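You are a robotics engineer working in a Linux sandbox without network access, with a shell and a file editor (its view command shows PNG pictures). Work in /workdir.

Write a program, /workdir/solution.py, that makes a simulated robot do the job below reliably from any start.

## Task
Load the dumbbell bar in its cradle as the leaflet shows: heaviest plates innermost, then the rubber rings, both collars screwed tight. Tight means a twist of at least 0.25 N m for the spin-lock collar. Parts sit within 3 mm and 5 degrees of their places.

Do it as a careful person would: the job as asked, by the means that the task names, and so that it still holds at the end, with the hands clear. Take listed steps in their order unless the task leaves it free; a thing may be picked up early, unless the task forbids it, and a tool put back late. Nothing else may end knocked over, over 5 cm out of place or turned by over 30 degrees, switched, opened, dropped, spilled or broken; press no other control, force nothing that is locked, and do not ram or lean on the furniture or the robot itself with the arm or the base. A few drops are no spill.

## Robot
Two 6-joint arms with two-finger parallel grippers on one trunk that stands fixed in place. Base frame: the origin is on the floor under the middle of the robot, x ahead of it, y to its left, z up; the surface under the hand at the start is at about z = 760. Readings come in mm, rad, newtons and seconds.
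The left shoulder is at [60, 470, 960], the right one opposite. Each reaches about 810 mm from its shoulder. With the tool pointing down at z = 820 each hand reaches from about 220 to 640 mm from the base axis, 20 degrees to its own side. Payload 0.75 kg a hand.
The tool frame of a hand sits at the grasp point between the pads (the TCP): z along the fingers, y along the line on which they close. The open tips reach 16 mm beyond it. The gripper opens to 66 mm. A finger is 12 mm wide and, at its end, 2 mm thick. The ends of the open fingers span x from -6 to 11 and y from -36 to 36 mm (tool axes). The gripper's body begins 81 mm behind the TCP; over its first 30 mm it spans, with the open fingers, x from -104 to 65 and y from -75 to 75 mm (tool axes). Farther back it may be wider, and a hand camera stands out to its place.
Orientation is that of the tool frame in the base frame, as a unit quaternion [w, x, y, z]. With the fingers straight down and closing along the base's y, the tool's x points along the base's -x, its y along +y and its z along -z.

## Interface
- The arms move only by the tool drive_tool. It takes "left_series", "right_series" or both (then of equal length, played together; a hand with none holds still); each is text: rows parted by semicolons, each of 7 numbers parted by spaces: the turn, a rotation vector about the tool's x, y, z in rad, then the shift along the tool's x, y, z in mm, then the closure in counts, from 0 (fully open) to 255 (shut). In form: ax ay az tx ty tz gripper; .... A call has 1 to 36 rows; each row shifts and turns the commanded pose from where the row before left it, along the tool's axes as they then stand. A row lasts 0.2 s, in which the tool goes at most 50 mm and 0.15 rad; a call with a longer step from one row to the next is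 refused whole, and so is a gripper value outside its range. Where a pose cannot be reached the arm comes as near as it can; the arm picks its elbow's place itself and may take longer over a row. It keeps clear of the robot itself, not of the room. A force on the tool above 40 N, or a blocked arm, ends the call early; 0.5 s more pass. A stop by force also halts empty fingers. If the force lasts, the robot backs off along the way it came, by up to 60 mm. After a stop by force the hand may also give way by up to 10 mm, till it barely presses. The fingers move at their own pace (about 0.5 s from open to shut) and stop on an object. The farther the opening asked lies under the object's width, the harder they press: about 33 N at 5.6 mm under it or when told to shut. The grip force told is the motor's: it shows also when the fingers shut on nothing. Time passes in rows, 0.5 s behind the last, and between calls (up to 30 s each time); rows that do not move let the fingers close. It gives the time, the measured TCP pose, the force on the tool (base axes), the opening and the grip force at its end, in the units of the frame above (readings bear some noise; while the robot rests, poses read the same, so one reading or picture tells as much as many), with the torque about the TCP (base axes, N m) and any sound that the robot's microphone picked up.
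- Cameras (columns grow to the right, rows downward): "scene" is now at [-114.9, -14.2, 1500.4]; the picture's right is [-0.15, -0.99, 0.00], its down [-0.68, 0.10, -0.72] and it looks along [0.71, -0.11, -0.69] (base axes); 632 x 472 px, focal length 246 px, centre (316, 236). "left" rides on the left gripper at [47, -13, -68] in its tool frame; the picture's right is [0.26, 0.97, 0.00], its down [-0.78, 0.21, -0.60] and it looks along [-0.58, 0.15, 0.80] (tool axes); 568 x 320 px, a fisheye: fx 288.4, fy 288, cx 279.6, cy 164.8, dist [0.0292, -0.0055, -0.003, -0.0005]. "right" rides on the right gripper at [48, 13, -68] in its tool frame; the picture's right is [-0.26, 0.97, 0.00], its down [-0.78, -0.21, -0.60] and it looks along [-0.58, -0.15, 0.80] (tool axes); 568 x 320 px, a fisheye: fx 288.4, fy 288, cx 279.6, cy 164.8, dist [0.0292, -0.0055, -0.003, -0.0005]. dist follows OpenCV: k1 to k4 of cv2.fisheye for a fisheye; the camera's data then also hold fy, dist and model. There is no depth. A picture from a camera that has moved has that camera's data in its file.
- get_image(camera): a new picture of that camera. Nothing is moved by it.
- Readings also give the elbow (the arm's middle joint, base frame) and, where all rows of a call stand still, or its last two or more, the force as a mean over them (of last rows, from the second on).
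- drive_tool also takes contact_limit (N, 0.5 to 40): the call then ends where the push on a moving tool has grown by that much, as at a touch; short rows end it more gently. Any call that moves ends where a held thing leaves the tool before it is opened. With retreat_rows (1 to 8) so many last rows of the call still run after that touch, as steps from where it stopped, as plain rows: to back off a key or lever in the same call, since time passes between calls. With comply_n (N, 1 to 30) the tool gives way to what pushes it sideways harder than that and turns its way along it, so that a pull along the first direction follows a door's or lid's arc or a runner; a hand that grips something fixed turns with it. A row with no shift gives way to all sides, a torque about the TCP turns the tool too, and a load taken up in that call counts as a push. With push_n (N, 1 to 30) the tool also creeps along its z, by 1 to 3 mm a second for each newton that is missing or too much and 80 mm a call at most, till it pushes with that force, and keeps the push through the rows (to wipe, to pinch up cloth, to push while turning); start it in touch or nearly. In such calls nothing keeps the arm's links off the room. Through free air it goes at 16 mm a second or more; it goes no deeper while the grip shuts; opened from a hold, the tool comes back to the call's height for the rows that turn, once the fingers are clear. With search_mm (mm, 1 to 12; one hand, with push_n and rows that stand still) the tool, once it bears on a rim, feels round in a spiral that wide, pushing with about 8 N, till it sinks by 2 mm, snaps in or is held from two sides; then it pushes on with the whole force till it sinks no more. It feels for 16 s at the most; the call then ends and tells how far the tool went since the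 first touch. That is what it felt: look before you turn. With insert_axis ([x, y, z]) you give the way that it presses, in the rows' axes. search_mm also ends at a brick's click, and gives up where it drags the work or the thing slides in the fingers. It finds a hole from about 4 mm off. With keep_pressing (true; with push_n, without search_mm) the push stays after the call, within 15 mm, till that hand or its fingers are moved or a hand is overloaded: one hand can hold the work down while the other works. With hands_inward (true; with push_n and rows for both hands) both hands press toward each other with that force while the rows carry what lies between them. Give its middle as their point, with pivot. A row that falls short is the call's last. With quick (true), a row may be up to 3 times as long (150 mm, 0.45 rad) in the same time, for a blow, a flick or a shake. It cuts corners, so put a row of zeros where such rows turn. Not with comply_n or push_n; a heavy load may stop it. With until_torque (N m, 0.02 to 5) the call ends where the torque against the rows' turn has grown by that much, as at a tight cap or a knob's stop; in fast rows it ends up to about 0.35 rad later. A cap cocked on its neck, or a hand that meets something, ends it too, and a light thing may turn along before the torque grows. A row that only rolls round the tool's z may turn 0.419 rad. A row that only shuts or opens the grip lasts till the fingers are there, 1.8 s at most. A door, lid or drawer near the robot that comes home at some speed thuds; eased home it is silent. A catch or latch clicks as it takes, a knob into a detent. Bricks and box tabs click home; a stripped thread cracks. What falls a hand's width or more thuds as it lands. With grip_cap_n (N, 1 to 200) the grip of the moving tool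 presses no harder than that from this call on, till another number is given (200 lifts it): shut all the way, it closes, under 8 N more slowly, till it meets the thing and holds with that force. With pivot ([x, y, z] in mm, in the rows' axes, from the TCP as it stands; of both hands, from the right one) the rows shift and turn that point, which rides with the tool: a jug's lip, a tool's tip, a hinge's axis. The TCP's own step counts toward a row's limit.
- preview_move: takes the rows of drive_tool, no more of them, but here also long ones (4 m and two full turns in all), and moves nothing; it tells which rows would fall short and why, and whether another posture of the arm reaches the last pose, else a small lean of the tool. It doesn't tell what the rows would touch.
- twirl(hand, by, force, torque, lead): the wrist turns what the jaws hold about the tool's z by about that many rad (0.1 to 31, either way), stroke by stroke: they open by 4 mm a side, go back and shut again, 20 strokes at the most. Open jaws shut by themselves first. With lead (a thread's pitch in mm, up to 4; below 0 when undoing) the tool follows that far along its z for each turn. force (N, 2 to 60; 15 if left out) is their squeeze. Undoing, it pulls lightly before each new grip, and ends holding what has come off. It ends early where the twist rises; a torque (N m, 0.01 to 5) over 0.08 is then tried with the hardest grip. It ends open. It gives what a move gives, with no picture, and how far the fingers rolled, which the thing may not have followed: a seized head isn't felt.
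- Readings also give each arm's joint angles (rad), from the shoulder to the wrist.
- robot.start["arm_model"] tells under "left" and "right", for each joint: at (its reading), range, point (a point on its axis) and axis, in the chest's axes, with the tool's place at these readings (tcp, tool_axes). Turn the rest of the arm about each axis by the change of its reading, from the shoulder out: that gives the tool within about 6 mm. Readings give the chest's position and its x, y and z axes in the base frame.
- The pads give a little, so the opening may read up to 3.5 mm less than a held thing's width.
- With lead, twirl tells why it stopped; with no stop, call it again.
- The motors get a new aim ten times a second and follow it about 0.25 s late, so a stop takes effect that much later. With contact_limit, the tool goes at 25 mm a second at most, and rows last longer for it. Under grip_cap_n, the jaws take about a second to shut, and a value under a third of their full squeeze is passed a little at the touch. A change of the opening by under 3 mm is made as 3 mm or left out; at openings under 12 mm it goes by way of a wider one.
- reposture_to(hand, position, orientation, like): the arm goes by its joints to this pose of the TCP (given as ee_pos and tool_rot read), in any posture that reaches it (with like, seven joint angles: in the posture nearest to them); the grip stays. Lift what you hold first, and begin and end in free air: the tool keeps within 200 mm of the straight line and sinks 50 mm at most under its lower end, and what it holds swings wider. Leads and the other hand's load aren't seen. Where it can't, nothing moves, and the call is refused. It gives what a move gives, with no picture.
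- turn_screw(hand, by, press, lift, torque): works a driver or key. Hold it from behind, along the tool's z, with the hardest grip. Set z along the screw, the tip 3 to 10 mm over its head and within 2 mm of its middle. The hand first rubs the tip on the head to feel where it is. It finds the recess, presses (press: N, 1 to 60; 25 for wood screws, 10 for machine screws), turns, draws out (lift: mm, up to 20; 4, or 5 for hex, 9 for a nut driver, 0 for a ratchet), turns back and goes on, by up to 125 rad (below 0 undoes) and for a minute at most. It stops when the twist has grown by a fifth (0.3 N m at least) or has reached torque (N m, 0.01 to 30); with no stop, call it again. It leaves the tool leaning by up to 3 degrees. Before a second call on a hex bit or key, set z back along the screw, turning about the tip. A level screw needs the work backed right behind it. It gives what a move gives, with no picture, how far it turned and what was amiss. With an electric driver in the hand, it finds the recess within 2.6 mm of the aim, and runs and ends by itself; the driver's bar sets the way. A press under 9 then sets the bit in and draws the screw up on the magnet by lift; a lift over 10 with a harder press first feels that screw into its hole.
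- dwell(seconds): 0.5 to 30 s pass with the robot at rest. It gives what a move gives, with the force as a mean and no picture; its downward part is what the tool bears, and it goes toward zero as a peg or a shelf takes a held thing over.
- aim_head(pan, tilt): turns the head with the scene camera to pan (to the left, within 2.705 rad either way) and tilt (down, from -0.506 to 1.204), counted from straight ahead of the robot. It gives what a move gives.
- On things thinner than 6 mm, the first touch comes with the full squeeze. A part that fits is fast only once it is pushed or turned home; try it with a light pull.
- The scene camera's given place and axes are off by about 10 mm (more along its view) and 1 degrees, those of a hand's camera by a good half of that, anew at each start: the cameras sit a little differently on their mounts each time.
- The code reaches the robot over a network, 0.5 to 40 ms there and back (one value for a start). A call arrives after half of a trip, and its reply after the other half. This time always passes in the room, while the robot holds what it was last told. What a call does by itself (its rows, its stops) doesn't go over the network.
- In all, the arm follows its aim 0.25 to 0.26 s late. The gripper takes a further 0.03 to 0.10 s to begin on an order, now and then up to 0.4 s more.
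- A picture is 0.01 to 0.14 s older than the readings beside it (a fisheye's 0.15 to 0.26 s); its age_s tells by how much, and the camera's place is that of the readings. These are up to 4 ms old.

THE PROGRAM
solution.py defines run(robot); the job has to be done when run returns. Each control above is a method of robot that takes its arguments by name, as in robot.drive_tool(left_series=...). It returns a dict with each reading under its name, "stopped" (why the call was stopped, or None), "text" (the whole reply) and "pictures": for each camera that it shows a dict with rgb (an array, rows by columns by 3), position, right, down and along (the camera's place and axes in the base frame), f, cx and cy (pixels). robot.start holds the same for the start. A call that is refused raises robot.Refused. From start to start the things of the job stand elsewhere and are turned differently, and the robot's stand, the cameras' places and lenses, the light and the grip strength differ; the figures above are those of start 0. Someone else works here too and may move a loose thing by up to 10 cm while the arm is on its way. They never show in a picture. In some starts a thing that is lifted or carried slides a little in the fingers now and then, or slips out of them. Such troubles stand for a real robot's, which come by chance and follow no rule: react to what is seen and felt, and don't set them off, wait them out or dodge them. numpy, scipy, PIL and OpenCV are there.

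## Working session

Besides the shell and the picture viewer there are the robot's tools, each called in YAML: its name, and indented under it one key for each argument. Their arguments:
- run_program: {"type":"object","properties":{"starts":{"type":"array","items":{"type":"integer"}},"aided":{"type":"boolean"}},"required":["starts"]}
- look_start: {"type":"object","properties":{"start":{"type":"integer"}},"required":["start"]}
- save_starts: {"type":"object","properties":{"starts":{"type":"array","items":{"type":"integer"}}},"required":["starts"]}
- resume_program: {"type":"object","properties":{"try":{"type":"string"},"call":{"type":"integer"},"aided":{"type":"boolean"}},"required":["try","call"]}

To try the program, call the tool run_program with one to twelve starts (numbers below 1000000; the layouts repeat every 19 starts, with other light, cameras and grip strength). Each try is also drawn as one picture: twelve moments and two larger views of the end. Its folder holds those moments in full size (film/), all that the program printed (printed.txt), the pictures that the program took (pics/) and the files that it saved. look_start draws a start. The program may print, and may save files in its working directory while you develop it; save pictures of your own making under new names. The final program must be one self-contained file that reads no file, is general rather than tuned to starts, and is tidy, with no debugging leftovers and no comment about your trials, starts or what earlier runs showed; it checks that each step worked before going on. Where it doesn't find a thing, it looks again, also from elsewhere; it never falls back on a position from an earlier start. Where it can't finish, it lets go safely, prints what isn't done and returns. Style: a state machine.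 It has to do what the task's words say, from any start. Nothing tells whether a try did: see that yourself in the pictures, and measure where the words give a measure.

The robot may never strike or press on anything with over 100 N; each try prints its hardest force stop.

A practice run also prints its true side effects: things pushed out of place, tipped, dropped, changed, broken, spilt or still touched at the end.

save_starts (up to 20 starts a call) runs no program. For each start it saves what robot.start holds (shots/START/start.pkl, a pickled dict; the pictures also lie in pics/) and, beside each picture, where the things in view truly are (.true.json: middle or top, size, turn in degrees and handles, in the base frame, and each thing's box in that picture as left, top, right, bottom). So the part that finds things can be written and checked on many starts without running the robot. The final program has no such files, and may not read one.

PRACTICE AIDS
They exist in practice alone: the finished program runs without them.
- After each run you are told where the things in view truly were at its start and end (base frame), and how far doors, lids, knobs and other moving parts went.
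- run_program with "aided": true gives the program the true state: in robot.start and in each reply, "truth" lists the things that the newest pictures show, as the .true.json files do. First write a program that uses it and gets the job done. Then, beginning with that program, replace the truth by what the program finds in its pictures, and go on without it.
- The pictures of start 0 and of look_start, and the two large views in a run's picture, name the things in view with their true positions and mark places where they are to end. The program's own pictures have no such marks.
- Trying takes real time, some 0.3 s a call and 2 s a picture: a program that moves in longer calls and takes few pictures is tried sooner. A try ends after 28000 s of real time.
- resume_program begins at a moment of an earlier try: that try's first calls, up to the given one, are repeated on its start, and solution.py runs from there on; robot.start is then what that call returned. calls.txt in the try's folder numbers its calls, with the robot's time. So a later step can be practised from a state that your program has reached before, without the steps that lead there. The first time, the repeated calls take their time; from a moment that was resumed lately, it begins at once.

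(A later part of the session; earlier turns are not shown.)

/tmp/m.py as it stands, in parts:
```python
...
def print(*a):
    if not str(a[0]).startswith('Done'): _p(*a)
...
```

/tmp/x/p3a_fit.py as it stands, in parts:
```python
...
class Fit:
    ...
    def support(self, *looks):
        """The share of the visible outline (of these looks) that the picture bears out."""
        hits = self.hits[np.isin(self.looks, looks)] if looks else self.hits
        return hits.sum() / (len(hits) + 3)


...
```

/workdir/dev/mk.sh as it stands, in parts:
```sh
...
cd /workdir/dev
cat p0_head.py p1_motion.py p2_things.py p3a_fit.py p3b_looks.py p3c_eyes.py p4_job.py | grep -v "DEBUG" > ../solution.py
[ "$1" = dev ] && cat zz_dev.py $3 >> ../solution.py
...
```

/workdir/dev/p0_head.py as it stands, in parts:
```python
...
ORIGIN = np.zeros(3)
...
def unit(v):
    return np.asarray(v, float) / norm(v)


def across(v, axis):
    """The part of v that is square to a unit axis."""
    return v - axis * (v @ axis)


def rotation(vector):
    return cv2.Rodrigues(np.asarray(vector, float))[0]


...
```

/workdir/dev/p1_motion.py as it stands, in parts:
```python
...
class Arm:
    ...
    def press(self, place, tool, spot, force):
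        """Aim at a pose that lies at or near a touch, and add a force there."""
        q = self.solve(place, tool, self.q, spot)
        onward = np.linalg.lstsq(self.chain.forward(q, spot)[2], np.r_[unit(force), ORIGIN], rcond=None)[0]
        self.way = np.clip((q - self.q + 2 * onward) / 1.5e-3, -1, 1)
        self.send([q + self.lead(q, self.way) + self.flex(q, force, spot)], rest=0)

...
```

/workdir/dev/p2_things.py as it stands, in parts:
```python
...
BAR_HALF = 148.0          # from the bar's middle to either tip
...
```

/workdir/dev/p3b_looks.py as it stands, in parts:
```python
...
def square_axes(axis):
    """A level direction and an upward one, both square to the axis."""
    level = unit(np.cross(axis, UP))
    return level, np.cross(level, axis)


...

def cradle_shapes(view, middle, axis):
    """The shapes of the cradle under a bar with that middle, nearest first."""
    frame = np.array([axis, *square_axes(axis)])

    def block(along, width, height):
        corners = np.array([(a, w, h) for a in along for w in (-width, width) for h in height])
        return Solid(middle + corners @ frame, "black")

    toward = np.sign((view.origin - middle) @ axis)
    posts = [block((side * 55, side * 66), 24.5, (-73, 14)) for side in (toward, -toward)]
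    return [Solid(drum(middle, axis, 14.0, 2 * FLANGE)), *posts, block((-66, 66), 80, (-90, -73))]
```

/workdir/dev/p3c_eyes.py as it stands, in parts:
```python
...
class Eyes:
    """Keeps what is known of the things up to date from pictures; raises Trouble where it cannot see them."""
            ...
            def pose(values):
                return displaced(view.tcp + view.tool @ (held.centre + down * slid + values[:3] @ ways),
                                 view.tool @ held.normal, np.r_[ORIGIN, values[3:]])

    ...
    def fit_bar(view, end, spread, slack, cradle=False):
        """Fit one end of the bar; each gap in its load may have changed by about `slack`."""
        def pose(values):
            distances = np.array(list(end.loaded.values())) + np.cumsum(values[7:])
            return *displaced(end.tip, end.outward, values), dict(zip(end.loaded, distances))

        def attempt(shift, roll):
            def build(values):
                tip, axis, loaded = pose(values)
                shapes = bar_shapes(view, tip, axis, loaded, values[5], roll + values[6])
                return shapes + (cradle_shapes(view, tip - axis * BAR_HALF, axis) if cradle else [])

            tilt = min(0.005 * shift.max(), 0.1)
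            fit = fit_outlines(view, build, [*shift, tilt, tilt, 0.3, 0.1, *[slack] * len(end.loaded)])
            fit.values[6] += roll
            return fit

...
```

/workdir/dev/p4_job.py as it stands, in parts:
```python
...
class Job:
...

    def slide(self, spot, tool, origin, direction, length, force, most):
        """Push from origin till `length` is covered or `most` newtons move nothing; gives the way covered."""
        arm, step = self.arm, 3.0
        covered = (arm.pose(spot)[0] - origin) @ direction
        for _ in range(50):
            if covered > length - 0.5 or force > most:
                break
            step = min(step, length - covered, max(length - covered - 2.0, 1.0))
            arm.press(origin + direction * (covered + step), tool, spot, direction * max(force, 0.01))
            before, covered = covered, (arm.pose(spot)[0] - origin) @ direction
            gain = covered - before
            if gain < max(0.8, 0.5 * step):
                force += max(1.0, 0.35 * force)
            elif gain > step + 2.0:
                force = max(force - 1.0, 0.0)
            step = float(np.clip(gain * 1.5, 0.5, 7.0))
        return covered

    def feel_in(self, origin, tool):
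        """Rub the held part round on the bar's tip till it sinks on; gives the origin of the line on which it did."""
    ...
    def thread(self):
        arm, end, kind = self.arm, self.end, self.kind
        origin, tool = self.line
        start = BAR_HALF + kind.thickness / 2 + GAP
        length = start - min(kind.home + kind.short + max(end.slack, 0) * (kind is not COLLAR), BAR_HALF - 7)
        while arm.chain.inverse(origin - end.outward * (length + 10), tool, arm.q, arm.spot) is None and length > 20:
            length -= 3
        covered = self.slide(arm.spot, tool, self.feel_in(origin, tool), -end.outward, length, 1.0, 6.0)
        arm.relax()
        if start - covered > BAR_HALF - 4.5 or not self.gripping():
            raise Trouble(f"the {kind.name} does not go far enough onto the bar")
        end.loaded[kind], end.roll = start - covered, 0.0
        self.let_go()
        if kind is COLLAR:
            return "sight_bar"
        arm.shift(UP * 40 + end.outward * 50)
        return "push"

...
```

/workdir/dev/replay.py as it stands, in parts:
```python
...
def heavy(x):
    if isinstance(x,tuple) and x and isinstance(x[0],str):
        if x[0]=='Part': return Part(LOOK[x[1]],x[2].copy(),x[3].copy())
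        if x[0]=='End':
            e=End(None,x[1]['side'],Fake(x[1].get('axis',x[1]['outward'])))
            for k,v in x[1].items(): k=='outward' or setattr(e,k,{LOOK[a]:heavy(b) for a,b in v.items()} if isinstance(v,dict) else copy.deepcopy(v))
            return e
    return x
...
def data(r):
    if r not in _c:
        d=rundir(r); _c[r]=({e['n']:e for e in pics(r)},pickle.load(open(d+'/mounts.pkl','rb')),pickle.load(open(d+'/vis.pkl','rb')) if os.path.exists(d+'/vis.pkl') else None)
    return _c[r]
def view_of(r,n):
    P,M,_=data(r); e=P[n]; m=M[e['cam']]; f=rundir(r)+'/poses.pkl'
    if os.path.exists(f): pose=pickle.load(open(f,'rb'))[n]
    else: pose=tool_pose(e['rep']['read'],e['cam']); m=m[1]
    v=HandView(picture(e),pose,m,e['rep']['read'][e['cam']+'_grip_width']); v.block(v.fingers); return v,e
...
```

```bash
cd /workdir/dev; cat r8.py; cat replay.py; cat mock.py | head -120; cat tr.sh
```

```text
# first sightings with other spreads
from replay import *
import glob
np.set_printoptions(precision=0)
for d in sorted(glob.glob('../runs/03[01]_*')+glob.glob('../runs/028_*')):
    r=os.path.basename(d)
    for side in (1,-1):
        recs=[x for x in data(r)[2] if x['name']=='fit_bar' and x['args'][1][1]['side']==side]
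        if not recs: continue
        rec=recs[0]; v,e=view_of(r,rec['n']); s=f"{r} {side} was {rec['out'][2]:.2f} {rec['out'][1][:3]}"
        for sp in ((20,22,15),):
            a=[heavy(x) for x in rec['args']]; a[1].arm=type('A',(),dict(name='x')); t=time.time()
            try: f=Eyes.fit_bar(v,a[1],np.array(sp,float),3.0,True); s+=f' | {f.support():.2f} {f.values[:3]} {f.values[3:5]*57} {time.time()-t:.1f}s'
            except Trouble: s+=' | FAIL'
        print(s)
import vz,sys,copy,time
from vz import *
LOOK={k.look:k for k in ORDER}
class Fake:
    def __init__(s,o): s.outward=o
    def sight(s,t,a): return t
def heavy(x):
    if isinstance(x,tuple) and x and isinstance(x[0],str):
        if x[0]=='Part': return Part(LOOK[x[1]],x[2].copy(),x[3].copy())
        if x[0]=='End':
            e=End(None,x[1]['side'],Fake(x[1].get('axis',x[1]['outward'])))
            for k,v in x[1].items(): k=='outward' or setattr(e,k,{LOOK[a]:heavy(b) for a,b in v.items()} if isinstance(v,dict) else copy.deepcopy(v))
            return e
    return x
_c={}
def data(r):
    if r not in _c:
        d=rundir(r); _c[r]=({e['n']:e for e in pics(r)},pickle.load(open(d+'/mounts.pkl','rb')),pickle.load(open(d+'/vis.pkl','rb')) if os.path.exists(d+'/vis.pkl') else None)
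    return _c[r]
def view_of(r,n):
    P,M,_=data(r); e=P[n]; m=M[e['cam']]; f=rundir(r)+'/poses.pkl'
    if os.path.exists(f): pose=pickle.load(open(f,'rb'))[n]
    else: pose=tool_pose(e['rep']['read'],e['cam']); m=m[1]
    v=HandView(picture(e),pose,m,e['rep']['read'][e['cam']+'_grip_width']); v.block(v.fingers); return v,e
LAST=[]
_fo=fit_outlines
def fo(v,b,s):
    f=_fo(v,b,s); LAST.append((f,np.vstack(DEBUG) if DEBUG else np.zeros((0,2)))); return f
vz.fit_outlines=fo
def redo(r,n):
    """repeat the vision calls made on picture n; gives view, list of (name,result)"""
    v,e=view_of(r,n); out=[]; LAST.clear()
    class E(Eyes):
        def look(s,arm): return v
    for rec in data(r)[2]:
        if rec['n']!=n: continue
        a=[heavy(x) for x in rec['args']]
        try:
            if rec['name'] in('find','refine'):
                a[1].arm=type('A',(),dict(name=e['cam'])); res=getattr(E(None),rec['name'])(*a[1:],**rec['kw'])
            elif rec['name']=='fit_held': res=Eyes.fit_held(v,*a[1:])
            else: a[1].arm=type('A',(),dict(name=e['cam'])); Eyes.fit_bar(v,*a[1:],**rec['kw']); res=a[1]
        except Trouble as t: res=str(t)
        out.append((rec,res))
    return v,e,out
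def sup(f): return f'{f.support():.2f}/{len(f.hits)} ' + ' '.join(f'{l[:3]}{f.support(l):.2f}' for l in sorted(set(f.looks)))
if __name__=='__main__':
    ims=[]
    for a in sys.argv[1:]:
        r,ns=a.split(':')
        for n in map(int,ns.split(',')):
            v,e,out=redo(r,n); print(r,n,e['tag'],[sup(f) for f,_ in LAST],[x if isinstance(x,str) else getattr(x,'centre',getattr(x,'tip',None)) for _,x in out])
            F=LAST if out[-1][0]['name']!='fit_bar' or len(out)==1 else [max(LAST[:-1],key=lambda x:x[0].support()),LAST[-1]]
            if out[-1][0]['name']!='fit_bar' and F: F=[max(F,key=lambda x:x[0].support())]
            ims.append(show(v,None,f'{r} {n} {e["tag"]}',1.4,None,np.vstack([np.zeros((0,2))]+[p for _,p in F]),np.concatenate([np.zeros(0,bool)]+[f.hits for f,_ in F])))
    sheet(ims,2)
"""kinematic dry run over all layouts: mock.py [starts]"""
import sys,pickle,json,glob; sys.path.insert(0,'/workdir/dev')
DEBUG=None
for f in ('p0_head','p1_motion','p2_things','p3a_fit','p3b_looks','p3c_eyes','p4_job'): exec(compile(open(f'/workdir/dev/{f}.py').read(),f+'.py','exec'))
np.set_printoptions(precision=1,suppress=True,linewidth=220)
class R:
    Refused=RuntimeError
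def go(s,seed,putback):
    rng=np.random.default_rng(seed); r=R(); r.start=pickle.load(open(f'/workdir/shots/{s}/start.pkl','rb'))
    T=[t for f in glob.glob(f'/workdir/shots/{s}/pics/*.true.json') for t in json.load(open(f))['things']]
    B=np.array({11:(475,170,850.),13:(475,-80,850.),14:(475,-80,850.),17:(525,-30,850.)}.get(s,(475,70,850.) if s in(1,5,6,7,8,12,18) else (525,20,850.)))
    Q={}; W={}; note={}
    def mx(k,v,tag):
        if v>note.get(k,(-1e9,))[0]: note[k]=(round(float(v),2),tag)
    Arm.q=property(lambda a: Q.setdefault(a.name,np.array(a.reading('joint angles'))[a.chain.live]).copy())
    Arm.width=property(lambda a: W.get(a.name,66)); Arm.lead=lambda a,q,w: np.zeros(6); Arm.flex=lambda a,q,f,sp: np.zeros(6)
    def send(a,aims,rest=1,**o):
        for q in aims:
            tag=f'{a.name[0]}:{job.state}:{job.kind.look}'
            if q[1]<a.q[1]-2e-3: mx('liftload',a.shoulder_load(a.q),tag)
            mx('step',np.abs(q-a.q).max(),tag); mx('-q4',-q[4],tag); mx('-q2',-q[2],tag); mx('q3',abs(q[3]),tag)
            mx('limit',-np.min(np.r_[q-a.chain.range[:,0],a.chain.range[:,1]-q]),tag)
            Q[a.name]=q.copy(); a.aim=q
            if job.held and job.state in('thread',) and job.kind is not COLLAR:
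                t=a.pose()[1]; mx('pitchdev',np.degrees(norm(rotation_vector(t@job.line[1].T))),tag); mx('normdev',np.degrees(norm(np.cross(t[:,1],job.line[1][:,1]))),tag)
            if job.held and job.kind is not COLLAR: mx('pitch',np.degrees(np.arccos(-a.pose()[1][2,2])),tag)
    Arm.send=send; Arm.anchor=lambda a: None; Cell.call=lambda *a,**k: None
    def jaws(a,o,wait=True): W[a.name]=o if o else (50 if job.kind is COLLAR else job.kind.thickness)
    Arm.jaws=jaws; Arm.roll=lambda a,q,angle,f: 0.5
    err={h:rng.normal(size=6)*np.radians([1,.5,.7,2.5,1.3,2]) for h in('left','right')}
    def seen(a,p,u):
        t,Rt,_=a.nominal.forward(a.q+err[a.name]); t2,R2=a.pose(); return t2+R2@Rt.T@(p-t)+rng.normal(size=3),unit(R2@Rt.T@u+rng.normal(size=3)*0.008)
    def true(end,k):
        name={RING:'rubber ring',COLLAR:'spin-lock collar'}.get(k,'change plate')
        c=[t for t in T if t['name']==name and abs(t['size'][0]-2*k.radius)<2 and (t['centre'][1]-B[1])*end.side>0]
        if c: return np.array(c[0]['centre'])
        i=([BLUE,GREEN,RING,RED,COLLAR,YELLOW] if end.side>0 else [BLUE,RING,GREEN,RED,COLLAR,YELLOW]).index(k)
        return np.array([B[0]-170,B[1]+end.side*(85+46*i),769+k.radius])
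    def survey(e,ends):
        h=rng.normal(size=3)*[11,11,3]
        for end in ends:
            u=np.array([0,end.side,0.]); end.tip=B+h*[1,1,0]+u*BAR_HALF; end.alignment.restart(end.tip,unit(u+[rng.normal()*0.013,0,0]))
            end.note_row([Part(k,true(end,k)+h,end.outward) for k in PLATES if k not in end.loaded])
    def see(e,end,p,*a): return Part(p.kind,*seen(end.arm,true(end,p.kind),LEFT*end.side))
    def bar(v,end,*a,**k):
        p,u=seen(end.arm,B+LEFT*end.side*BAR_HALF,LEFT*end.side); mx('surprise',np.abs((p-end.tip)/np.maximum(a[0],2)).max(),job.state+job.kind.look); end.tip=end.alignment.sight(p,u)
        if end.outermost is COLLAR and job.state=='screw': end.loaded[COLLAR]=130
        return Fit(None,0,np.ones(99,bool),np.array([end.outermost.look if end.loaded else '']*99))
    Eyes.survey=survey; Eyes.find=Eyes.refine=see; Eyes.look=lambda *a: None; Eyes.fit_held=staticmethod(lambda v,h: h); Eyes.fit_bar=staticmethod(bar)
    Eyes.calibrate=lambda e,a: e.mounts.update({a.name:0})
    job=Job(r); done=set()
    while job.state:
        job.state=job.advance()
        if putback and job.state=='thread' and (job.end.side,job.kind) not in done: done.add((job.end.side,job.kind)); job.troubles=3; job.state='recover'
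    print('dq',[np.abs(err[e.arm.name]-e.arm.nominal.zero+e.arm.chain.zero).max().round(3) for e in job.ends],s,seed,' '.join(f'{k}={v[0]}({v[1]})' for k,v in note.items() if v[0]>dict(liftload=12.05,step=.5,q3=1.45,limit=-.1,pitchdev=9,normdev=1.5,pitch=58)[k] ) if 0 else ' '.join(f'{k}={v[0]}({v[1]})' for k,v in note.items() if v[0]>{'liftload':12.1,'step':.5,'q3':2.1,'limit':-.1,'pitchdev':9,'normdev':1.5,'pitch':52,'-q4':-.3,'-q2':-.45,'surprise':0}[k]))
_p=print
def print(*a):
    if not str(a[0]).startswith('Done'): _p(*a)
pb=int(sys.argv[1]); n=int(sys.argv[2])
for s in map(int,sys.argv[3:]):
    for seed in range(n): go(s,seed+s*100,pb)
#!/bin/bash
# tr.sh run [context]  -> lines before each trouble
for d in "$@"; do echo "#### $d"; grep -v "      press" runs/$d/out.txt | grep -B${B:-3} '^!!' | cut -c1-${W:-220}; done
```

```bash
cd /workdir/dev; mkdir -p old9; cp p*.py zz_dev.py old9/
python3 - <<'E'
import re
p='p3c_eyes.py'; s=open(p).read()
s=s.replace("np.cumsum(values[7:])","np.cumsum(values[8:])")
s=s.replace("(cradle_shapes(view, tip - axis * BAR_HALF, axis) if cradle else [])","(cradle_shapes(view, tip - axis * BAR_HALF, axis, values[7]) if cradle else [])")
s=s.replace("[*shift, tilt, tilt, 0.3, 0.1, *[slack] * len(end.loaded)]","[*shift, tilt, tilt, 0.3, 0.1, tilt / 2, *[slack] * len(end.loaded)]")
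open(p,'w').write(s)
p='p3b_looks.py'; s=open(p).read()
s=s.replace('''def cradle_shapes(view, middle, axis):
    """The shapes of the cradle under a bar with that middle, nearest first."""
    frame = np.array([axis, *square_axes(axis)])
''','''def cradle_shapes(view, middle, axis, cant=0.0):
    """The shapes of the cradle under a bar with that middle, nearest first."""
    frame = np.array([axis, *square_axes(axis)]) @ rotation(axis * cant)
''')
open(p,'w').write(s)
E
cat > r9.py <<'E'
# first sightings redone
from replay import *
import glob
np.set_printoptions(precision=0)
for d in sorted(glob.glob('../runs/03[01]_*')+glob.glob('../runs/028_*')):
    r=os.path.basename(d)
    for side in (1,-1):
        recs=[x for x in data(r)[2] if x['name']=='fit_bar' and x['args'][1][1]['side']==side]
        if not recs: continue
        rec=recs[0]; v,e=view_of(r,rec['n']); s=f"{r} {side} was {rec['out'][2]:.2f} {rec['out'][1][:3]}"
        for sp in ((18,18,10),):
            a=[heavy(x) for x in rec['args']]; a[1].arm=type('A',(),dict(name='x')); t=time.time()
            if r.startswith('031'): sp=a[2]
            try: f=Eyes.fit_bar(v,a[1],np.array(sp,float),3.0,True); s+=f' | {np.array(sp)} {f.support():.2f} {f.values[:3]} {f.values[[3,4,7]]*57} {time.time()-t:.1f}s'
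            except Trouble: s+=' | FAIL'
        print(s)
E
export OMP_NUM_THREADS=1 OPENBLAS_NUM_THREADS=1; head -20 vz.py; timeout 500 python3 r9.py
```

```text
import sys,os; sys.path.insert(0,'/workdir/dev')
from data import *
from scipy.ndimage import gaussian_filter1d, maximum_filter1d, correlate1d
DEBUG=[]
def log(*a): pass
for f in ('p0_head','p1_motion','p2_things','p3a_fit','p3b_looks','p3c_eyes'):
    if os.path.exists(f'/workdir/dev/{f}.py'): exec(compile(open(f'/workdir/dev/{f}.py').read(),f+'.py','exec'))
np.set_printoptions(precision=1,suppress=True,linewidth=220)
def tool_pose(read,h): return np.array(read[h+'_ee_pos']), Rotation.from_quat(np.roll(read[h+'_tool_rot'],-1)).as_matrix()
def overlay(view,pts,text='',sc=1.0,flip=True,crop=None):
    im=cv2.resize(view.rgb[:,:,::-1].astype(np.uint8),None,fx=sc,fy=sc,interpolation=cv2.INTER_CUBIC if sc>=1 else cv2.INTER_AREA)
    for P in pts:
        for p in (P+0.5)*sc-0.5:
            x,y=int(round(p[0])),int(round(p[1]))
            if 0<=x<im.shape[1] and 0<=y<im.shape[0]: im[y,x]=(255,0,255); im[y,max(x-1,0)]=(255,255,0)
    if flip: im=im[::-1,::-1].copy()
    if crop: im=im[int(crop[1]*sc):int(crop[3]*sc),int(crop[0]*sc):int(crop[2]*sc)].copy()
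    cv2.putText(im,text,(3,12),0,0.4,(0,255,255),1); return im
def sheet(ims,cols,name='a'):
    ims=list(ims)
028_start0 1 was 0.77 [-34.  16.  -6.] | [18 18 10] 0.84 [-35.  15.  -8.] [2. 1. 2.] 2.2s
028_start0 -1 was 0.74 [-31.  18.  -9.] | [18 18 10] 0.73 [-31.  17.  -9.] [-1.  1. -0.] 1.6s
028_start1 1 was 0.70 [-13. -15.  -2.] | [18 18 10] 0.80 [-14. -19.  -5.] [-1.  1.  2.] 1.8s
028_start1 -1 was 0.79 [-17. -17.  -3.] | [18 18 10] 0.81 [-17. -16.  -3.] [-0.  1. -1.] 1.7s
028_start11 1 was 0.76 [-7. -9. -1.] | [18 18 10] 0.86 [-8. -5. -5.] [-2.  1.  0.] 1.6s
028_start11 -1 was 0.76 [-4.  1. -9.] | [18 18 10] 0.76 [-3.  1. -8.] [ 1.  1. -1.] 1.4s
028_start13 1 was 0.66 [-6. 19.  5.] | [18 18 10] 0.74 [-7. 11.  5.] [ 1. -1. -3.] 1.6s
028_start13 -1 was 0.72 [-1. 23. -2.] | [18 18 10] 0.75 [ 0. 23. -2.] [-0. -1. -1.] 1.6s
028_start14 1 was 0.80 [  8. -16.   2.] | [18 18 10] 0.81 [  7. -17.   2.] [-3. -3. -1.] 1.7s
028_start14 -1 was 0.75 [  3. -14.  -3.] | [18 18 10] 0.75 [  3. -13.  -3.] [-4.  1.  0.] 2.0s
028_start17 1 was 0.66 [-14.  -1.   6.] | [18 18 10] 0.78 [-15.  -4.   3.] [ 2. -3. -3.] 1.7s
028_start17 -1 was 0.61 [-12.  -7. -18.] | [18 18 10] 0.74 [-10. -10.  -8.] [3. 4. 2.] 1.9s
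028_start2 1 was 0.82 [-8.  9. -3.] | [18 18 10] 0.87 [-7.  7. -3.] [1. 1. 1.] 1.7s
028_start2 -1 was 0.69 [-7.  8. -7.] | [18 18 10] 0.72 [-7.  9. -7.] [3. 1. 1.] 1.6s
028_start3 1 was 0.84 [-14.  27.  -4.] | [18 18 10] 0.85 [-12.  26.  -4.] [0. 2. 1.] 1.6s
028_start3 -1 was 0.76 [-3. 26. -6.] | [18 18 10] 0.79 [-4. 26. -7.] [-1.  0. -0.] 1.7s
028_start4 1 was 0.62 [ -7. -13.  -4.] | [18 18 10] 0.76 [ -7. -15.  -4.] [ 2. -0. -2.] 1.6s
028_start4 -1 was 0.66 [-5. -8.  4.] | [18 18 10] 0.77 [-5. -5.  1.] [-1. -3. -2.] 1.7s
028_start5 1 was 0.81 [13.  4. -0.] | [18 18 10] 0.82 [11.  4. -0.] [-0. -1. -1.] 1.6s
028_start5 -1 was 0.59 [  5.  10. -15.] | [18 18 10] 0.66 [ 8.  4. -3.] [0. 0. 3.] 1.6s
028_start6 1 was 0.73 [-2. 16. -9.] | [18 18 10] 0.84 [ -2.  15. -12.] [4. 5. 2.] 1.9s
028_start6 -1 was 0.72 [ 3. 13.  5.] | [18 18 10] 0.77 [ 2. 13.  4.] [ 0. -4.  1.] 2.3s
028_start7 1 was 0.84 [-11. -18.  -0.] | [18 18 10] 0.85 [-10. -17.  -1.] [ 4. -1.  0.] 1.7s
028_start7 -1 was 0.67 [ -5. -14.   2.] | [18 18 10] 0.78 [ -6. -12.   0.] [-1. -2.  1.] 1.7s
030_start10 1 was 0.76 [-14. -24.   3.] | [18 18 10] 0.84 [-14. -23.   1.] [-1. -3. -2.] 1.7s
030_start10 -1 was 0.75 [ -6. -21. -10.] | [18 18 10] 0.75 [ -7. -22.  -9.] [3. 3. 1.] 1.7s
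030_start12 1 was 0.83 [ 5.  8. -2.] | [18 18 10] 0.82 [ 5.  9. -2.] [-1.  0.  0.] 1.7s
030_start12 -1 was 0.65 [ 20.  24. -16.] | [18 18 10] 0.76 [17. 15. -9.] [ 3.  2. -3.] 1.7s
030_start14 1 was 0.79 [ 16. -17.   1.] | [18 18 10] 0.83 [ 15. -18.   2.] [-2. -2. -1.] 1.7s
030_start14 -1 was 0.74 [  1. -14.  -4.] | [18 18 10] 0.75 [  2. -14.  -4.] [-2.  1.  0.] 1.7s
030_start15 1 was 0.71 [-10.  -3.   1.] | [18 18 10] 0.86 [-11.  -5.  -2.] [-4.  1. -3.] 1.6s
030_start15 -1 was 0.71 [ 1. -1. -7.] | [18 18 10] 0.75 [-0. -3. -6.] [ 1.  0. -1.] 1.6s
030_start16 1 was 0.62 [12.  7. -9.] | [18 18 10] 0.80 [ 14.   4. -13.] [2. 6. 4.] 1.7s
030_start16 -1 was 0.72 [ 4.  4. -0.] | [18 18 10] 0.72 [ 3.  4. -1.] [ 1. -1.  0.] 1.6s
030_start18 1 was 0.85 [ -7. -12.  -2.] | [18 18 10] 0.86 [ -7. -11.  -2.] [ 2.  0. -1.] 1.7s
030_start18 -1 was 0.79 [ -7. -15.  -6.] | [18 18 10] 0.79 [ -7. -15.  -7.] [-2.  2.  0.] 1.9s
030_start2 1 was 0.80 [-8.  9. -2.] | [18 18 10] 0.88 [-6.  8. -2.] [1. 0. 1.] 2.0s
030_start2 -1 was 0.73 [-6.  8. -7.] | [18 18 10] 0.75 [-7.  9. -6.] [3. 1. 1.] 1.9s
030_start6 1 was 0.74 [-3. 15. -9.] | [18 18 10] 0.85 [ -2.  14. -11.] [4. 5. 2.] 2.8s
030_start6 -1 was 0.71 [ 2. 14.  4.] | [18 18 10] 0.77 [ 2. 14.  4.] [ 1. -4.  1.] 3.4s
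030_start8 1 was 0.80 [10.  8. -8.] | [18 18 10] 0.80 [10.  7. -8.] [2. 3. 0.] 2.5s
030_start8 -1 was 0.76 [11.  3. -3.] | [18 18 10] 0.76 [10.  4. -3.] [3. 0. 0.] 2.0s
030_start9 1 was 0.76 [-18.  -8.   6.] | [18 18 10] 0.81 [-18.  -4.   1.] [ 2. -3.  1.] 1.7s
030_start9 -1 was 0.57 [-17.  11.   9.] | [18 18 10] 0.73 [-17.  14.   4.] [ 3. -5.  3.] 1.7s
031_start12 1 was 0.83 [ 5. 10. -2.] | [18. 21.  7.] 0.80 [ 5.  9. -3.] [-1.  0.  0.] 1.6s
031_start12 -1 was 0.62 [ 18.  21. -16.] | [19. 20.  7.] 0.75 [ 15.  14. -10.] [ 3.  2. -3.] 1.6s
031_start15 1 was 0.71 [-12.  -2.   2.] | [18. 21.  7.] 0.88 [-12.  -6.  -2.] [-4.  1. -2.] 1.6s
031_start15 -1 was 0.73 [ 3. -3. -8.] | [19. 21.  8.] 0.72 [ 1. -4. -7.] [ 0.  1. -1.] 1.6s
031_start16 1 was 0.61 [12.  7. -8.] | [18. 21.  7.] 0.78 [ 12.   3. -14.] [2. 6. 4.] 1.6s
031_start16 -1 was 0.77 [ 7.  5. -3.] | [19. 21.  8.] 0.75 [ 7.  5. -3.] [ 1. -2.  1.] 1.6s
031_start6 1 was 0.71 [-3. 17. -7.] | [18. 21.  7.] 0.84 [ -3.  15. -10.] [4. 5. 2.] 1.6s
031_start6 -1 was 0.71 [ 2. 13.  6.] | [19. 20.  8.] 0.77 [ 2. 14.  5.] [ 0. -4.  1.] 2.1s
```

```bash
cd /workdir/dev; python3 - <<'E'
p='p4_job.py'; s=open(p).read()
s=s.replace('''        """Push from origin till `length` is covered or `most` newtons move nothing; gives the way covered."""
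        arm, step = self.arm, 3.0
        covered = (arm.pose(spot)[0] - origin) @ direction
        for _ in range(50):
            if covered > length - 0.5 or force > most:
                break
            step = min(step, length - covered, max(length - covered - 2.0, 1.0))
            arm.press(origin + direction * (covered + step), tool, spot, direction * max(force, 0.01))
            before, covered = covered, (arm.pose(spot)[0] - origin) @ direction
            gain = covered - before
            if gain < max(0.8, 0.5 * step):
                force += max(1.0, 0.35 * force)
            elif gain > step + 2.0:
''','''        """Push from origin till `length` is covered or `most` newtons move nothing; gives the way covered.

        Where the thing catches, it is wiggled sideways by that much.
        """
        arm, step, aside = self.arm, 3.0, ORIGIN
        covered = (arm.pose(spot)[0] - origin) @ direction
        for count in range(50):
            if covered > length - 0.5 or force > most:
                break
            step = min(step, length - covered, max(length - covered - 2.0, 1.0))
            arm.press(origin + aside + direction * (covered + step), tool, spot, direction * max(force, 0.01))
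            before, covered = covered, (arm.pose(spot)[0] - origin) @ direction
            gain = covered - before
            if gain < max(0.8, 0.5 * step):
                aside = wiggle * (force > 2.5) * rotation(direction * 2.4 * count) @ unit(across([1, 0, 0], direction))
                force += max(1.0, 0.35 * force)
            elif gain > step + 2.0:
''')
s=s.replace("def slide(self, spot, tool, origin, direction, length, force, most):","def slide(self, spot, tool, origin, direction, length, force, most, wiggle=0.0):")
s=s.replace('''        covered = self.slide(arm.spot, tool, self.feel_in(origin, tool), -end.outward, length, 1.0, 6.0)
''','''        origin = self.feel_in(origin, tool)
        covered = self.slide(arm.spot, tool, origin, -end.outward, length, 1.0, 6.0 + 0.5 * len(end.loaded), wiggle=0.8)
''')
open(p,'w').write(s)
E
grep -n "def across" -A3 p0_head.py; cd ..; B=14 W=200 dev/tr.sh 031_start12 031_start15 031_start16 031_start6 | grep -v "held\|refine\|find" | head -60; grep -B22 "does not go far" runs/031_start*/out.txt | cut -c1-130 | head -60
```

```text
37:def across(v, axis):
38-    """The part of v that is square to a unit axis."""
39-    return v - axis * (v @ axis)
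40-
#### 031_start12
== call 397 t=512 real=715 thread left 0.25 kg plate
== call 408 t=522 real=729 push left 0.25 kg plate
   bar #411 moved [0.8 1.6 0.6] err [-4.3 -3.5  0.2] ax [ 0.3 57.   0. ] dq [ 0.4 -0.1  0.2  0.6  0.3 -0.5] slack [-0.7  1.1  5.1 24.1] true [ 1.  1.  4. 24.] | 0.94/403 blu0.91 gre0.97 met0.83 red0.9
   bar #420 moved [ 0.  -0.3 -0. ] err [-4.3 -3.8  0.2] ax [ 0.3 57.   0. ] dq [ 0.4 -0.1  0.2  0.6  0.3 -0.5] slack [-0.6  1.4  5.2  4.6] true [1. 1. 4. 4.] | 0.95/461 blu0.96 gre0.97 met0.81 red0.96
== call 421 t=539 real=746 step_done left 0.25 kg plate
== call 422 t=543 real=748 sight_bar right 0.25 kg plate
   bar #424 moved [-0.2  0.4  1.3] err [-10.    4.4   1.3] ax [ -0.5 -57.    0. ] dq [-1.  -0.3  0.   4.1  2.1 -4.1] slack [1.  4.1 4.7] true [1. 3. 4.] | 0.87/511 bla0.80 blu0.94 met0.87 red0.87 rib0
== call 426 t=550 real=755 grasp right 0.25 kg plate
== call 435 t=560 real=765 lift right 0.25 kg plate
!! TROUBLE the 0.25 kg plate has slid in the fingers | part [296, -111, 810] y-106 t89 bar [475, 70, 850] y-90 t0 cradle [475, 70, 812] y-90 t0 holder [302, -134, 797] y-88 t0
#### 031_start15
#### 031_start16
== call 570 t=720 real=998 grasp left collar
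== call 576 t=728 real=1007 lift left collar
== call 578 t=730 real=1010 carry left collar
== call 581 t=735 real=1018 aim left collar
   bar #582 moved [0.3 3.4 0.4] err [-13.4 -11.5   0.8] ax [ 0.3 57.   0. ] dq [-1.2 -0.1  0.   7.4  1.9 -0.5] slack [-0.5  3.1  3.2  1.8  5.5] true [1.  3.  3.  3.  7.5] | 0.92/271 bla0.83 blu0.94 gr
   bar #584 moved [-0.4 -0.5 -0.1] err [-13.6 -12.1   0.8] ax [ 0.3 57.   0. ] dq [-1.2 -0.1 -0.   7.4  1.9 -0.6] slack [-1.2  2.8  3.2  1.7  6.3] true [1.  3.  3.  3.  7.5] | 0.96/248 bla0.89 blu0.93
   bar #590 moved [-0.1 -0.2 -0.1] err [-13.6 -12.3   0.8] ax [ 0.3 57.   0. ] dq [-1.2 -0.1 -0.   7.5  1.9 -0.6] slack [-1.7  2.2  2.9  1.9  6.6] true [1.  3.  3.  3.  7.5] | 0.90/237 bla0.73 blu0.92
== call 595 t=747 real=1037 thread left collar
!! TROUBLE the collar does not go far enough onto the bar | part [523, 168, 850] y-26 t90 bar [524, 20, 850] y-90 t0 cradle [525, 20, 812] y-90 t0 holder [358, 220, 797] y-90 t0
#### 031_start6
== call 0 t=0 real=0 wake left 1 kg plate
   calib [(array([ 0.9, -8. , -4.1]), '0.66/229 bla0.66'), (array([ 1.1, -8. , -4. ]), '0.66/226 bla0.66'), (array([ 1.1, -7.8, -3.9]), '0.61/219 bla0.61')]
   calib [(array([ 14.4,   4.1, -22. ]), '0.70/293 bla0.70'), (array([ 14.6,   4.3, -22. ]), '0.72/265 bla0.72'), (array([ 14.7,   4.3, -21.7]), '0.78/224 bla0.78')]
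== call 16 t=27 real=55 survey left 1 kg plate
   survey [(array([478.9, 211.9, 850. ]), array([ 1., 57.,  0.]), {'red': array([306.8, 296.3, 834.6]), 'blue': array([308.9, 155.1, 825.9]), 'yellow': array([307.4, 391.3, 815.5]), 'green': array([30
== call 18 t=31 real=59 sight_bar left 1 kg plate
   bar #20 moved [-3.5 17.  -6.9] err [ -0.7 -11.6   1.3] ax [ 1.3 57.   0. ] dq [-0.5 -0.1 -0.2  5.  -0.7  0.8] slack [] true [] | 0.71/406 bla0.55 met0.79 rib0.86 thr0.62
== call 22 t=40 real=71 grasp left 1 kg plate
== call 31 t=51 real=83 lift left 1 kg plate
!! TROUBLE the 1 kg plate has slid in the fingers | part [306, 291, 833] y-90 t88 bar [475, 70, 850] y-90 t0 cradle [475, 70, 812] y-90 t0 holder [308, 270, 797] y-90 t0
--
== call 774 t=965 real=1378 grasp right collar
== call 780 t=973 real=1387 lift right collar
== call 782 t=974 real=1390 carry right collar
== call 785 t=979 real=1397 aim right collar
   bar #786 moved [-0.7 -0.3 -1.2] err [ 1.1 -8.6 -0.5] ax [ -1.3 -57.    0. ] dq [ 0.4  0.1  0.1 -3.1  0.9  0.4] slack [0.6 2.8 4.4 5.3 7.3] true [2.  3.  4.  5.  8.5] | 0.94/311 bla0.67 blu0.96 gre0
   bar #788 moved [ 0.1 -0.   0.8] err [ 1.1 -8.7  0.4] ax [ -1.3 -57.    0. ] dq [ 0.4  0.1  0.1 -3.1  0.9  0.4] slack [0.3 2.9 3.9 4.6 7.4] true [2.  3.  4.  5.  8.5] | 0.94/306 bla0.64 blu0.94 gre0
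   bar #794 moved [0.7 0.4 0.9] err [ 1.9 -8.2  1.2] ax [ -1.3 -57.    0. ] dq [ 0.4  0.2  0.1 -3.1  0.9  0.4] slack [0.1 2.8 3.7 4.6 8.4] true [2.  3.  4.  5.  8.5] | 0.90/267 bla0.43 blu0.93 gre0.95
== call 798 t=992 real=1421 thread right collar
!! TROUBLE the collar does not go far enough onto the bar | part [473, -75, 849] y175 t90 bar [474, 70, 850] y-90 t0 cradle [475, 70, 812] y-90 t0 holder [303, -127, 797] y-87 t0
runs/031_start16/out.txt-== call 576 t=728 real=1007 lift left collar
runs/031_start16/out.txt-   held #578 w=49.9 [-3.8 -0.6  3.5] n [ 0.5 -0.   0.9] err [-11.5  -9.1   1.1] | 0.84/127 chr0.83 met0.7
runs/031_start16/out.txt-== call 578 t=730 real=1010 carry left collar
runs/031_start16/out.txt-== call 581 t=735 real=1018 aim left collar
runs/031_start16/out.txt-   held #582 w=49.9 [-3.9 -0.6  3.5] n [0.  0.1 0. ] err [-12.6 -14.    0.5] | 0.90/127 chr0.88 met0.89
runs/031_start16/out.txt-   bar #582 moved [0.3 3.4 0.4] err [-13.4 -11.5   0.8] ax [ 0.3 57.   0. ] dq [-1.2 -0.1  0.   7.4  1.9 
runs/031_start16/out.txt-   held #584 w=49.9 [-3.9 -0.6  3.5] n [0.  0.2 0. ] err [-13.2 -13.    0.7] | 0.89/127 chr0.87 met0.89
runs/031_start16/out.txt-   bar #584 moved [-0.4 -0.5 -0.1] err [-13.6 -12.1   0.8] ax [ 0.3 57.   0. ] dq [-1.2 -0.1 -0.   7.4  1
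runs/031_start16/out.txt-   held #590 w=49.9 [-4.  -0.6  3.6] n [-0.1  0.  -0.2] err [-13.1 -14.    0.9] | 0.85/127 chr0.81 met0.8
runs/031_start16/out.txt-   bar #590 moved [-0.1 -0.2 -0.1] err [-13.6 -12.3   0.8] ax [ 0.3 57.   0. ] dq [-1.2 -0.1 -0.   7.5  1
runs/031_start16/out.txt-== call 595 t=747 real=1037 thread left collar
runs/031_start16/out.txt-      press #596 f=0.0 d=159.5 miss=[-1.   2.5  0.7] | part [523, 181, 851] y-8 t90 bar [524, 20, 850] y-
runs/031_start16/out.txt-      press #597 f=1.5 d=155.0 miss=[-1.1 -3.   1.5] | part [523, 177, 851] y-21 t90 bar [524, 20, 850] y
runs/031_start16/out.txt-      press #598 f=1.5 d=154.3 miss=[-1.   0.8  0.7] | part [523, 176, 851] y-18 t90 bar [524, 20, 850] y
runs/031_start16/out.txt-      press #599 f=2.9 d=153.8 miss=[-0.7  1.   1.4] | part [523, 175, 850] y-21 t90 bar [524, 20, 850] y
runs/031_start16/out.txt-      press #600 f=3.0 d=152.3 miss=[ 0.   0.  -0.7] | part [523, 174, 850] y-21 t90 bar [524, 20, 850] y
runs/031_start16/out.txt-      press #601 f=1.0 d=151.6 miss=[-0.1  2.2 -0.2] | part [523, 173, 850] y-30 t90 bar [524, 20, 850] y
runs/031_start16/out.txt-      press #602 f=2.0 d=151.1 miss=[-0.1  0.7 -0.1] | part [523, 173, 850] y-22 t90 bar [524, 20, 850] y
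runs/031_start16/out.txt-      press #603 f=3.0 d=150.8 miss=[-0.   0.5 -0.1] | part [523, 172, 850] y-20 t90 bar [524, 20, 850] y
runs/031_start16/out.txt-      press #604 f=4.0 d=150.4 miss=[-0.   0.  -0.1] | part [523, 172, 850] y-17 t90 bar [524, 20, 850] y
runs/031_start16/out.txt-      press #605 f=5.5 d=148.3 miss=[-0.  -1.4 -0.1] | part [523, 170, 850] y-32 t90 bar [524, 20, 850] y
runs/031_start16/out.txt-      press #606 f=5.5 d=147.1 miss=[-0.   2.  -0.3] | part [523, 169, 850] y-21 t90 bar [524, 20, 850] y
runs/031_start16/out.txt:!! TROUBLE the collar does not go far enough onto the bar | part [523, 168, 850] y-26 t90 bar [524, 20, 8
--
runs/031_start6/out.txt-   refine #778 moved [ 0.7  0.7 -1.1] err [-1.1 -5.9  1.1] n [  1.4 -57.    0.3] | 0.77/153 chr0.75 met0.7
runs/031_start6/out.txt-== call 780 t=973 real=1387 lift right collar
runs/031_start6/out.txt-   held #782 w=50.2 [-3.4  0.   2.7] n [ 0.1 -0.5  0.2] err [-0.4 -6.4  0.2] | 0.82/127 chr0.78 met0.86
runs/031_start6/out.txt-== call 782 t=974 real=1390 carry right collar
runs/031_start6/out.txt-== call 785 t=979 real=1397 aim right collar
runs/031_start6/out.txt-   held #786 w=49.8 [-0.8 -0.4  7.4] n [-0.6  0.7 -1.1] err [ 0.1 -8.7  0.1] | 0.86/131 chr0.83 met0.89
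runs/031_start6/out.txt-   bar #786 moved [-0.7 -0.3 -1.2] err [ 1.1 -8.6 -0.5] ax [ -1.3 -57.    0. ] dq [ 0.4  0.1  0.1 -3.1  0.
runs/031_start6/out.txt-   held #788 w=49.8 [-0.8 -0.4  7.4] n [0.  0.2 0.1] err [-0.2 -7.7  1. ] | 0.89/131 chr0.86 met0.89
runs/031_start6/out.txt-   bar #788 moved [ 0.1 -0.   0.8] err [ 1.1 -8.7  0.4] ax [ -1.3 -57.    0. ] dq [ 0.4  0.1  0.1 -3.1  0.
runs/031_start6/out.txt-   held #794 w=49.8 [-0.8 -0.4  7.4] n [0. 0. 0.] err [ 0.5 -8.4  0.5] | 0.87/130 chr0.85 met0.88
runs/031_start6/out.txt-   bar #794 moved [0.7 0.4 0.9] err [ 1.9 -8.2  1.2] ax [ -1.3 -57.    0. ] dq [ 0.4  0.2  0.1 -3.1  0.9  
runs/031_start6/out.txt-== call 798 t=992 real=1421 thread right collar
runs/031_start6/out.txt-      press #799 f=0.0 d=157.6 miss=[-0.8 -0.6  0.3] | part [474, -88, 851] y-174 t90 bar [474, 70, 850] y
runs/031_start6/out.txt-      press #800 f=1.5 d=154.7 miss=[-1.3  1.4  0.2] | part [474, -85, 851] y-177 t90 bar [474, 70, 850] y
runs/031_start6/out.txt-      press #801 f=1.5 d=153.6 miss=[-1.5 -0.4 -0.3] | part [474, -84, 850] y-178 t90 bar [474, 70, 850] y
runs/031_start6/out.txt-      press #802 f=2.9 d=150.5 miss=[-2.   1.7  0.4] | part [473, -81, 850] y-179 t90 bar [474, 70, 850] y
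runs/031_start6/out.txt-      press #803 f=1.0 d=147.2 miss=[-0.   0.3  0.2] | part [473, -77, 850] y178 t90 bar [474, 70, 850] y-
runs/031_start6/out.txt-      press #804 f=1.0 d=145.4 miss=[-0.2 -3.2 -0.3] | part [473, -75, 850] y178 t90 bar [474, 70, 850] y-
runs/031_start6/out.txt-      press #805 f=2.0 d=144.2 miss=[ 0.1 -1.4 -0.2] | part [473, -74, 850] y180 t90 bar [474, 70, 850] y-
runs/031_start6/out.txt-      press #806 f=3.0 d=143.9 miss=[ 0.2 -1.5 -0.2] | part [473, -74, 850] y-179 t90 bar [474, 70, 850] y
runs/031_start6/out.txt-      press #807 f=4.1 d=143.8 miss=[ 0.1 -0.4 -0.2] | part [473, -74, 850] y-180 t90 bar [474, 70, 850] y
runs/031_start6/out.txt-      press #808 f=5.5 d=143.5 miss=[-0.2 -0.2  0.2] | part [473, -74, 850] y179 t90 bar [474, 70, 850] y-
runs/031_start6/out.txt:!! TROUBLE the collar does not go far enough onto the bar | part [473, -75, 849] y175 t90 bar [474, 70, 85
```

```bash
cd /workdir/dev; export OMP_NUM_THREADS=1 OPENBLAS_NUM_THREADS=1; timeout 550 python3 mock.py 1 1 0 1 11 13 17 2>&1 | cut -c1-330
```

```text
dq [np.float64(0.002), np.float64(0.009)] 0 0 liftload=12.2(r:put_back:red) surprise=1.72(aimchrome)
dq [np.float64(0.005), np.float64(0.004)] 1 100 liftload=12.19(r:put_back:red) step=1.09(r:put_back:red) surprise=1.64(take_collarchrome)
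dq [np.float64(0.003), np.float64(0.004)] 11 1100 liftload=12.16(r:put_back:yellow) step=0.58(r:put_back:yellow) -q2=-0.27(r:put_back:blue) surprise=1.93(pushblack) pitchdev=13.1(r:thread:blue)
dq [np.float64(0.006), np.float64(0.022)] 13 1300 surprise=2.1(sight_barred)
dq [np.float64(0.013), np.float64(0.013)] 17 1700 liftload=12.16(l:put_back:blue) step=1.21(l:put_back:red) surprise=2.31(aimyellow)
```

```bash
cd /workdir/dev; export OMP_NUM_THREADS=1 OPENBLAS_NUM_THREADS=1; sed "s|            Q\[a.name\]=q.copy(); a.aim=q|            Q[a.name]=q.copy(); a.aim=q\n            if tag==os.environ['TAG']: _p(np.round(q,2).tolist(), a.pose(a.spot)[0], np.degrees(np.arccos(-a.pose()[1][2,2])).round(), a.pose()[1][:,1].round(2).tolist(), round(a.shoulder_load(q),1))|; s/^import sys,/import os,sys,/" mock.py > mock3.py; TAG=l:put_back:red timeout 550 python3 mock3.py 1 1 17 2>&1 | cut -c1-200 | head -50
```

```text
[0.67, 0.58, 1.28, -0.3, 1.05, 0.85] [521.4 157.2 868.2] 21.0 [-0.02, 1.0, 0.01] 13.9
[0.66, 0.58, 1.2, -0.26, 1.15, 0.81] [521.4 157.2 889.2] 20.0 [-0.02, 1.0, 0.01] 14.0
[0.66, 0.58, 1.12, -0.24, 1.23, 0.78] [521.4 157.2 910.1] 18.0 [-0.02, 1.0, 0.01] 14.1
[0.66, 0.58, 1.05, -0.22, 1.31, 0.76] [521.4 157.2 931. ] 18.0 [-0.02, 1.0, 0.01] 14.1
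[0.64, 0.58, 1.04, -0.15, 1.4, 0.73] [501. 162. 931.] 12.0 [-0.02, 1.0, 0.01] 13.9
[0.63, 0.58, 1.03, -0.09, 1.49, 0.7] [480.7 166.7 931. ] 6.0 [-0.02, 1.0, 0.01] 13.8
[0.62, 0.58, 1.03, -0.03, 1.56, 0.69] [460.4 171.5 931. ] 0.0 [-0.02, 1.0, 0.01] 13.6
[0.6, 0.58, 1.04, 0.03, 1.64, 0.67] [440.1 176.3 931. ] 5.0 [-0.02, 1.0, 0.01] 13.4
[0.59, 0.58, 1.06, 0.09, 1.7, 0.66] [419.8 181.1 931. ] 11.0 [-0.02, 1.0, 0.01] 13.2
[0.58, 0.58, 1.09, 0.15, 1.76, 0.66] [399.5 185.9 931. ] 17.0 [-0.02, 1.0, 0.01] 13.0
[0.57, 0.58, 1.12, 0.2, 1.81, 0.65] [379.1 190.6 931. ] 23.0 [-0.02, 1.0, 0.01] 12.8
[0.56, 0.58, 1.16, 0.26, 1.86, 0.64] [358.8 195.4 931. ] 29.0 [-0.02, 1.0, 0.0] 12.5
[0.56, 0.58, 1.18, 0.26, 1.84, 0.64] [358.8 195.4 926.5] 29.0 [-0.02, 1.0, 0.0] 12.5
[0.56, 0.58, 1.19, 0.25, 1.83, 0.64] [358.8 195.4 922.1] 28.0 [-0.02, 1.0, 0.0] 12.5
[0.56, 0.58, 1.2, 0.25, 1.81, 0.63] [358.8 195.4 917.6] 28.0 [-0.02, 1.0, 0.0] 12.5
[0.56, 0.58, 1.22, 0.25, 1.79, 0.63] [358.8 195.4 913.1] 28.0 [-0.02, 1.0, 0.0] 12.5
[0.56, 0.58, 1.23, 0.25, 1.78, 0.63] [358.8 195.4 908.6] 28.0 [-0.02, 1.0, 0.0] 12.5
[0.56, 0.58, 1.24, 0.24, 1.76, 0.62] [358.8 195.4 904.2] 27.0 [-0.02, 1.0, 0.0] 12.5
[0.57, 0.58, 1.26, 0.24, 1.74, 0.62] [358.8 195.4 899.7] 27.0 [-0.02, 1.0, 0.0] 12.4
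[0.57, 0.58, 1.27, 0.24, 1.72, 0.62] [358.8 195.4 895.2] 27.0 [-0.02, 1.0, 0.0] 12.4
[0.57, 0.58, 1.28, 0.23, 1.71, 0.62] [358.8 195.4 890.8] 27.0 [-0.02, 1.0, 0.0] 12.4
[0.57, 0.58, 1.29, 0.23, 1.69, 0.61] [358.8 195.4 886.3] 26.0 [-0.02, 1.0, 0.0] 12.4
[0.57, 0.58, 1.31, 0.23, 1.67, 0.61] [358.8 195.4 881.8] 26.0 [-0.02, 1.0, 0.0] 12.4
[0.57, 0.58, 1.32, 0.23, 1.66, 0.6] [358.9 195.4 878.8] 26.0 [-0.01, 1.0, -0.01] 12.4
[0.57, 0.58, 1.33, 0.23, 1.64, 0.6] [358.9 195.4 874.3] 25.0 [-0.01, 1.0, -0.01] 12.3
[0.57, 0.58, 1.35, 0.22, 1.61, 0.59] [358.8 195.4 867.4] 25.0 [-0.01, 1.0, -0.01] 12.3
[0.58, 0.58, 1.37, 0.22, 1.58, 0.59] [358.8 195.4 860.4] 24.0 [-0.01, 1.0, -0.01] 12.3
[0.58, 0.58, 1.39, 0.21, 1.55, 0.59] [358.8 195.4 853.4] 23.0 [-0.01, 1.0, -0.01] 12.2
[0.58, 0.58, 1.41, 0.21, 1.52, 0.59] [358.8 195.4 846.4] 22.0 [-0.01, 1.0, -0.01] 12.2
[0.59, 0.58, 1.43, 0.2, 1.48, 0.59] [358.8 195.4 839.4] 22.0 [-0.01, 1.0, -0.01] 12.2
[1.0, 0.18, 2.18, -0.95, 0.69, 1.8] [358.8 195.4 832.4] 36.0 [-0.02, 1.0, -0.01] 9.3
[1.0, 0.18, 2.18, -0.95, 0.68, 1.8] [358.8 195.4 831.4] 36.0 [-0.02, 1.0, -0.01] 9.3
[1.0, 0.18, 2.18, -0.96, 0.68, 1.81] [358.8 195.4 830.4] 36.0 [-0.02, 1.0, -0.01] 9.3
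[1.0, 0.18, 2.19, -0.96, 0.68, 1.81] [358.8 195.4 829.8] 36.0 [-0.02, 1.0, -0.01] 9.3
[1.0, 0.18, 2.19, -0.96, 0.68, 1.81] [350.  195.8 872.8] 36.0 [-0.02, 1.0, -0.01] 5.5
[1.03, 0.14, 2.19, -0.92, 0.71, 1.78] [341.3 195.8 884.8] 36.0 [-0.02, 1.0, -0.01] 5.4
[1.05, 0.1, 2.19, -0.88, 0.75, 1.75] [332.6 195.8 896.9] 36.0 [-0.02, 1.0, -0.01] 5.3
[1.07, 0.06, 2.19, -0.85, 0.79, 1.73] [324.  195.8 908.9] 36.0 [-0.02, 1.0, -0.01] 5.3
[1.1, 0.02, 2.19, -0.82, 0.83, 1.71] [315.3 195.7 920.9] 36.0 [-0.02, 1.0, -0.01] 5.2
[1.12, -0.01, 2.19, -0.79, 0.88, 1.69] [306.6 195.7 932.9] 36.0 [-0.02, 1.0, -0.01] 5.1
[1.15, -0.05, 2.18, -0.77, 0.92, 1.67] [297.9 195.7 945. ] 36.0 [-0.02, 1.0, -0.01] 5.1
[1.16, -0.09, 2.17, -0.74, 0.96, 1.63] [294.  200.2 960. ] 36.0 [-0.02, 1.0, -0.01] 5.0
dq [np.float64(0.013), np.float64(0.013)] 17 1700 liftload=12.16(l:put_back:blue) step=1.21(l:put_back:red) surprise=2.31(aimyellow)
```

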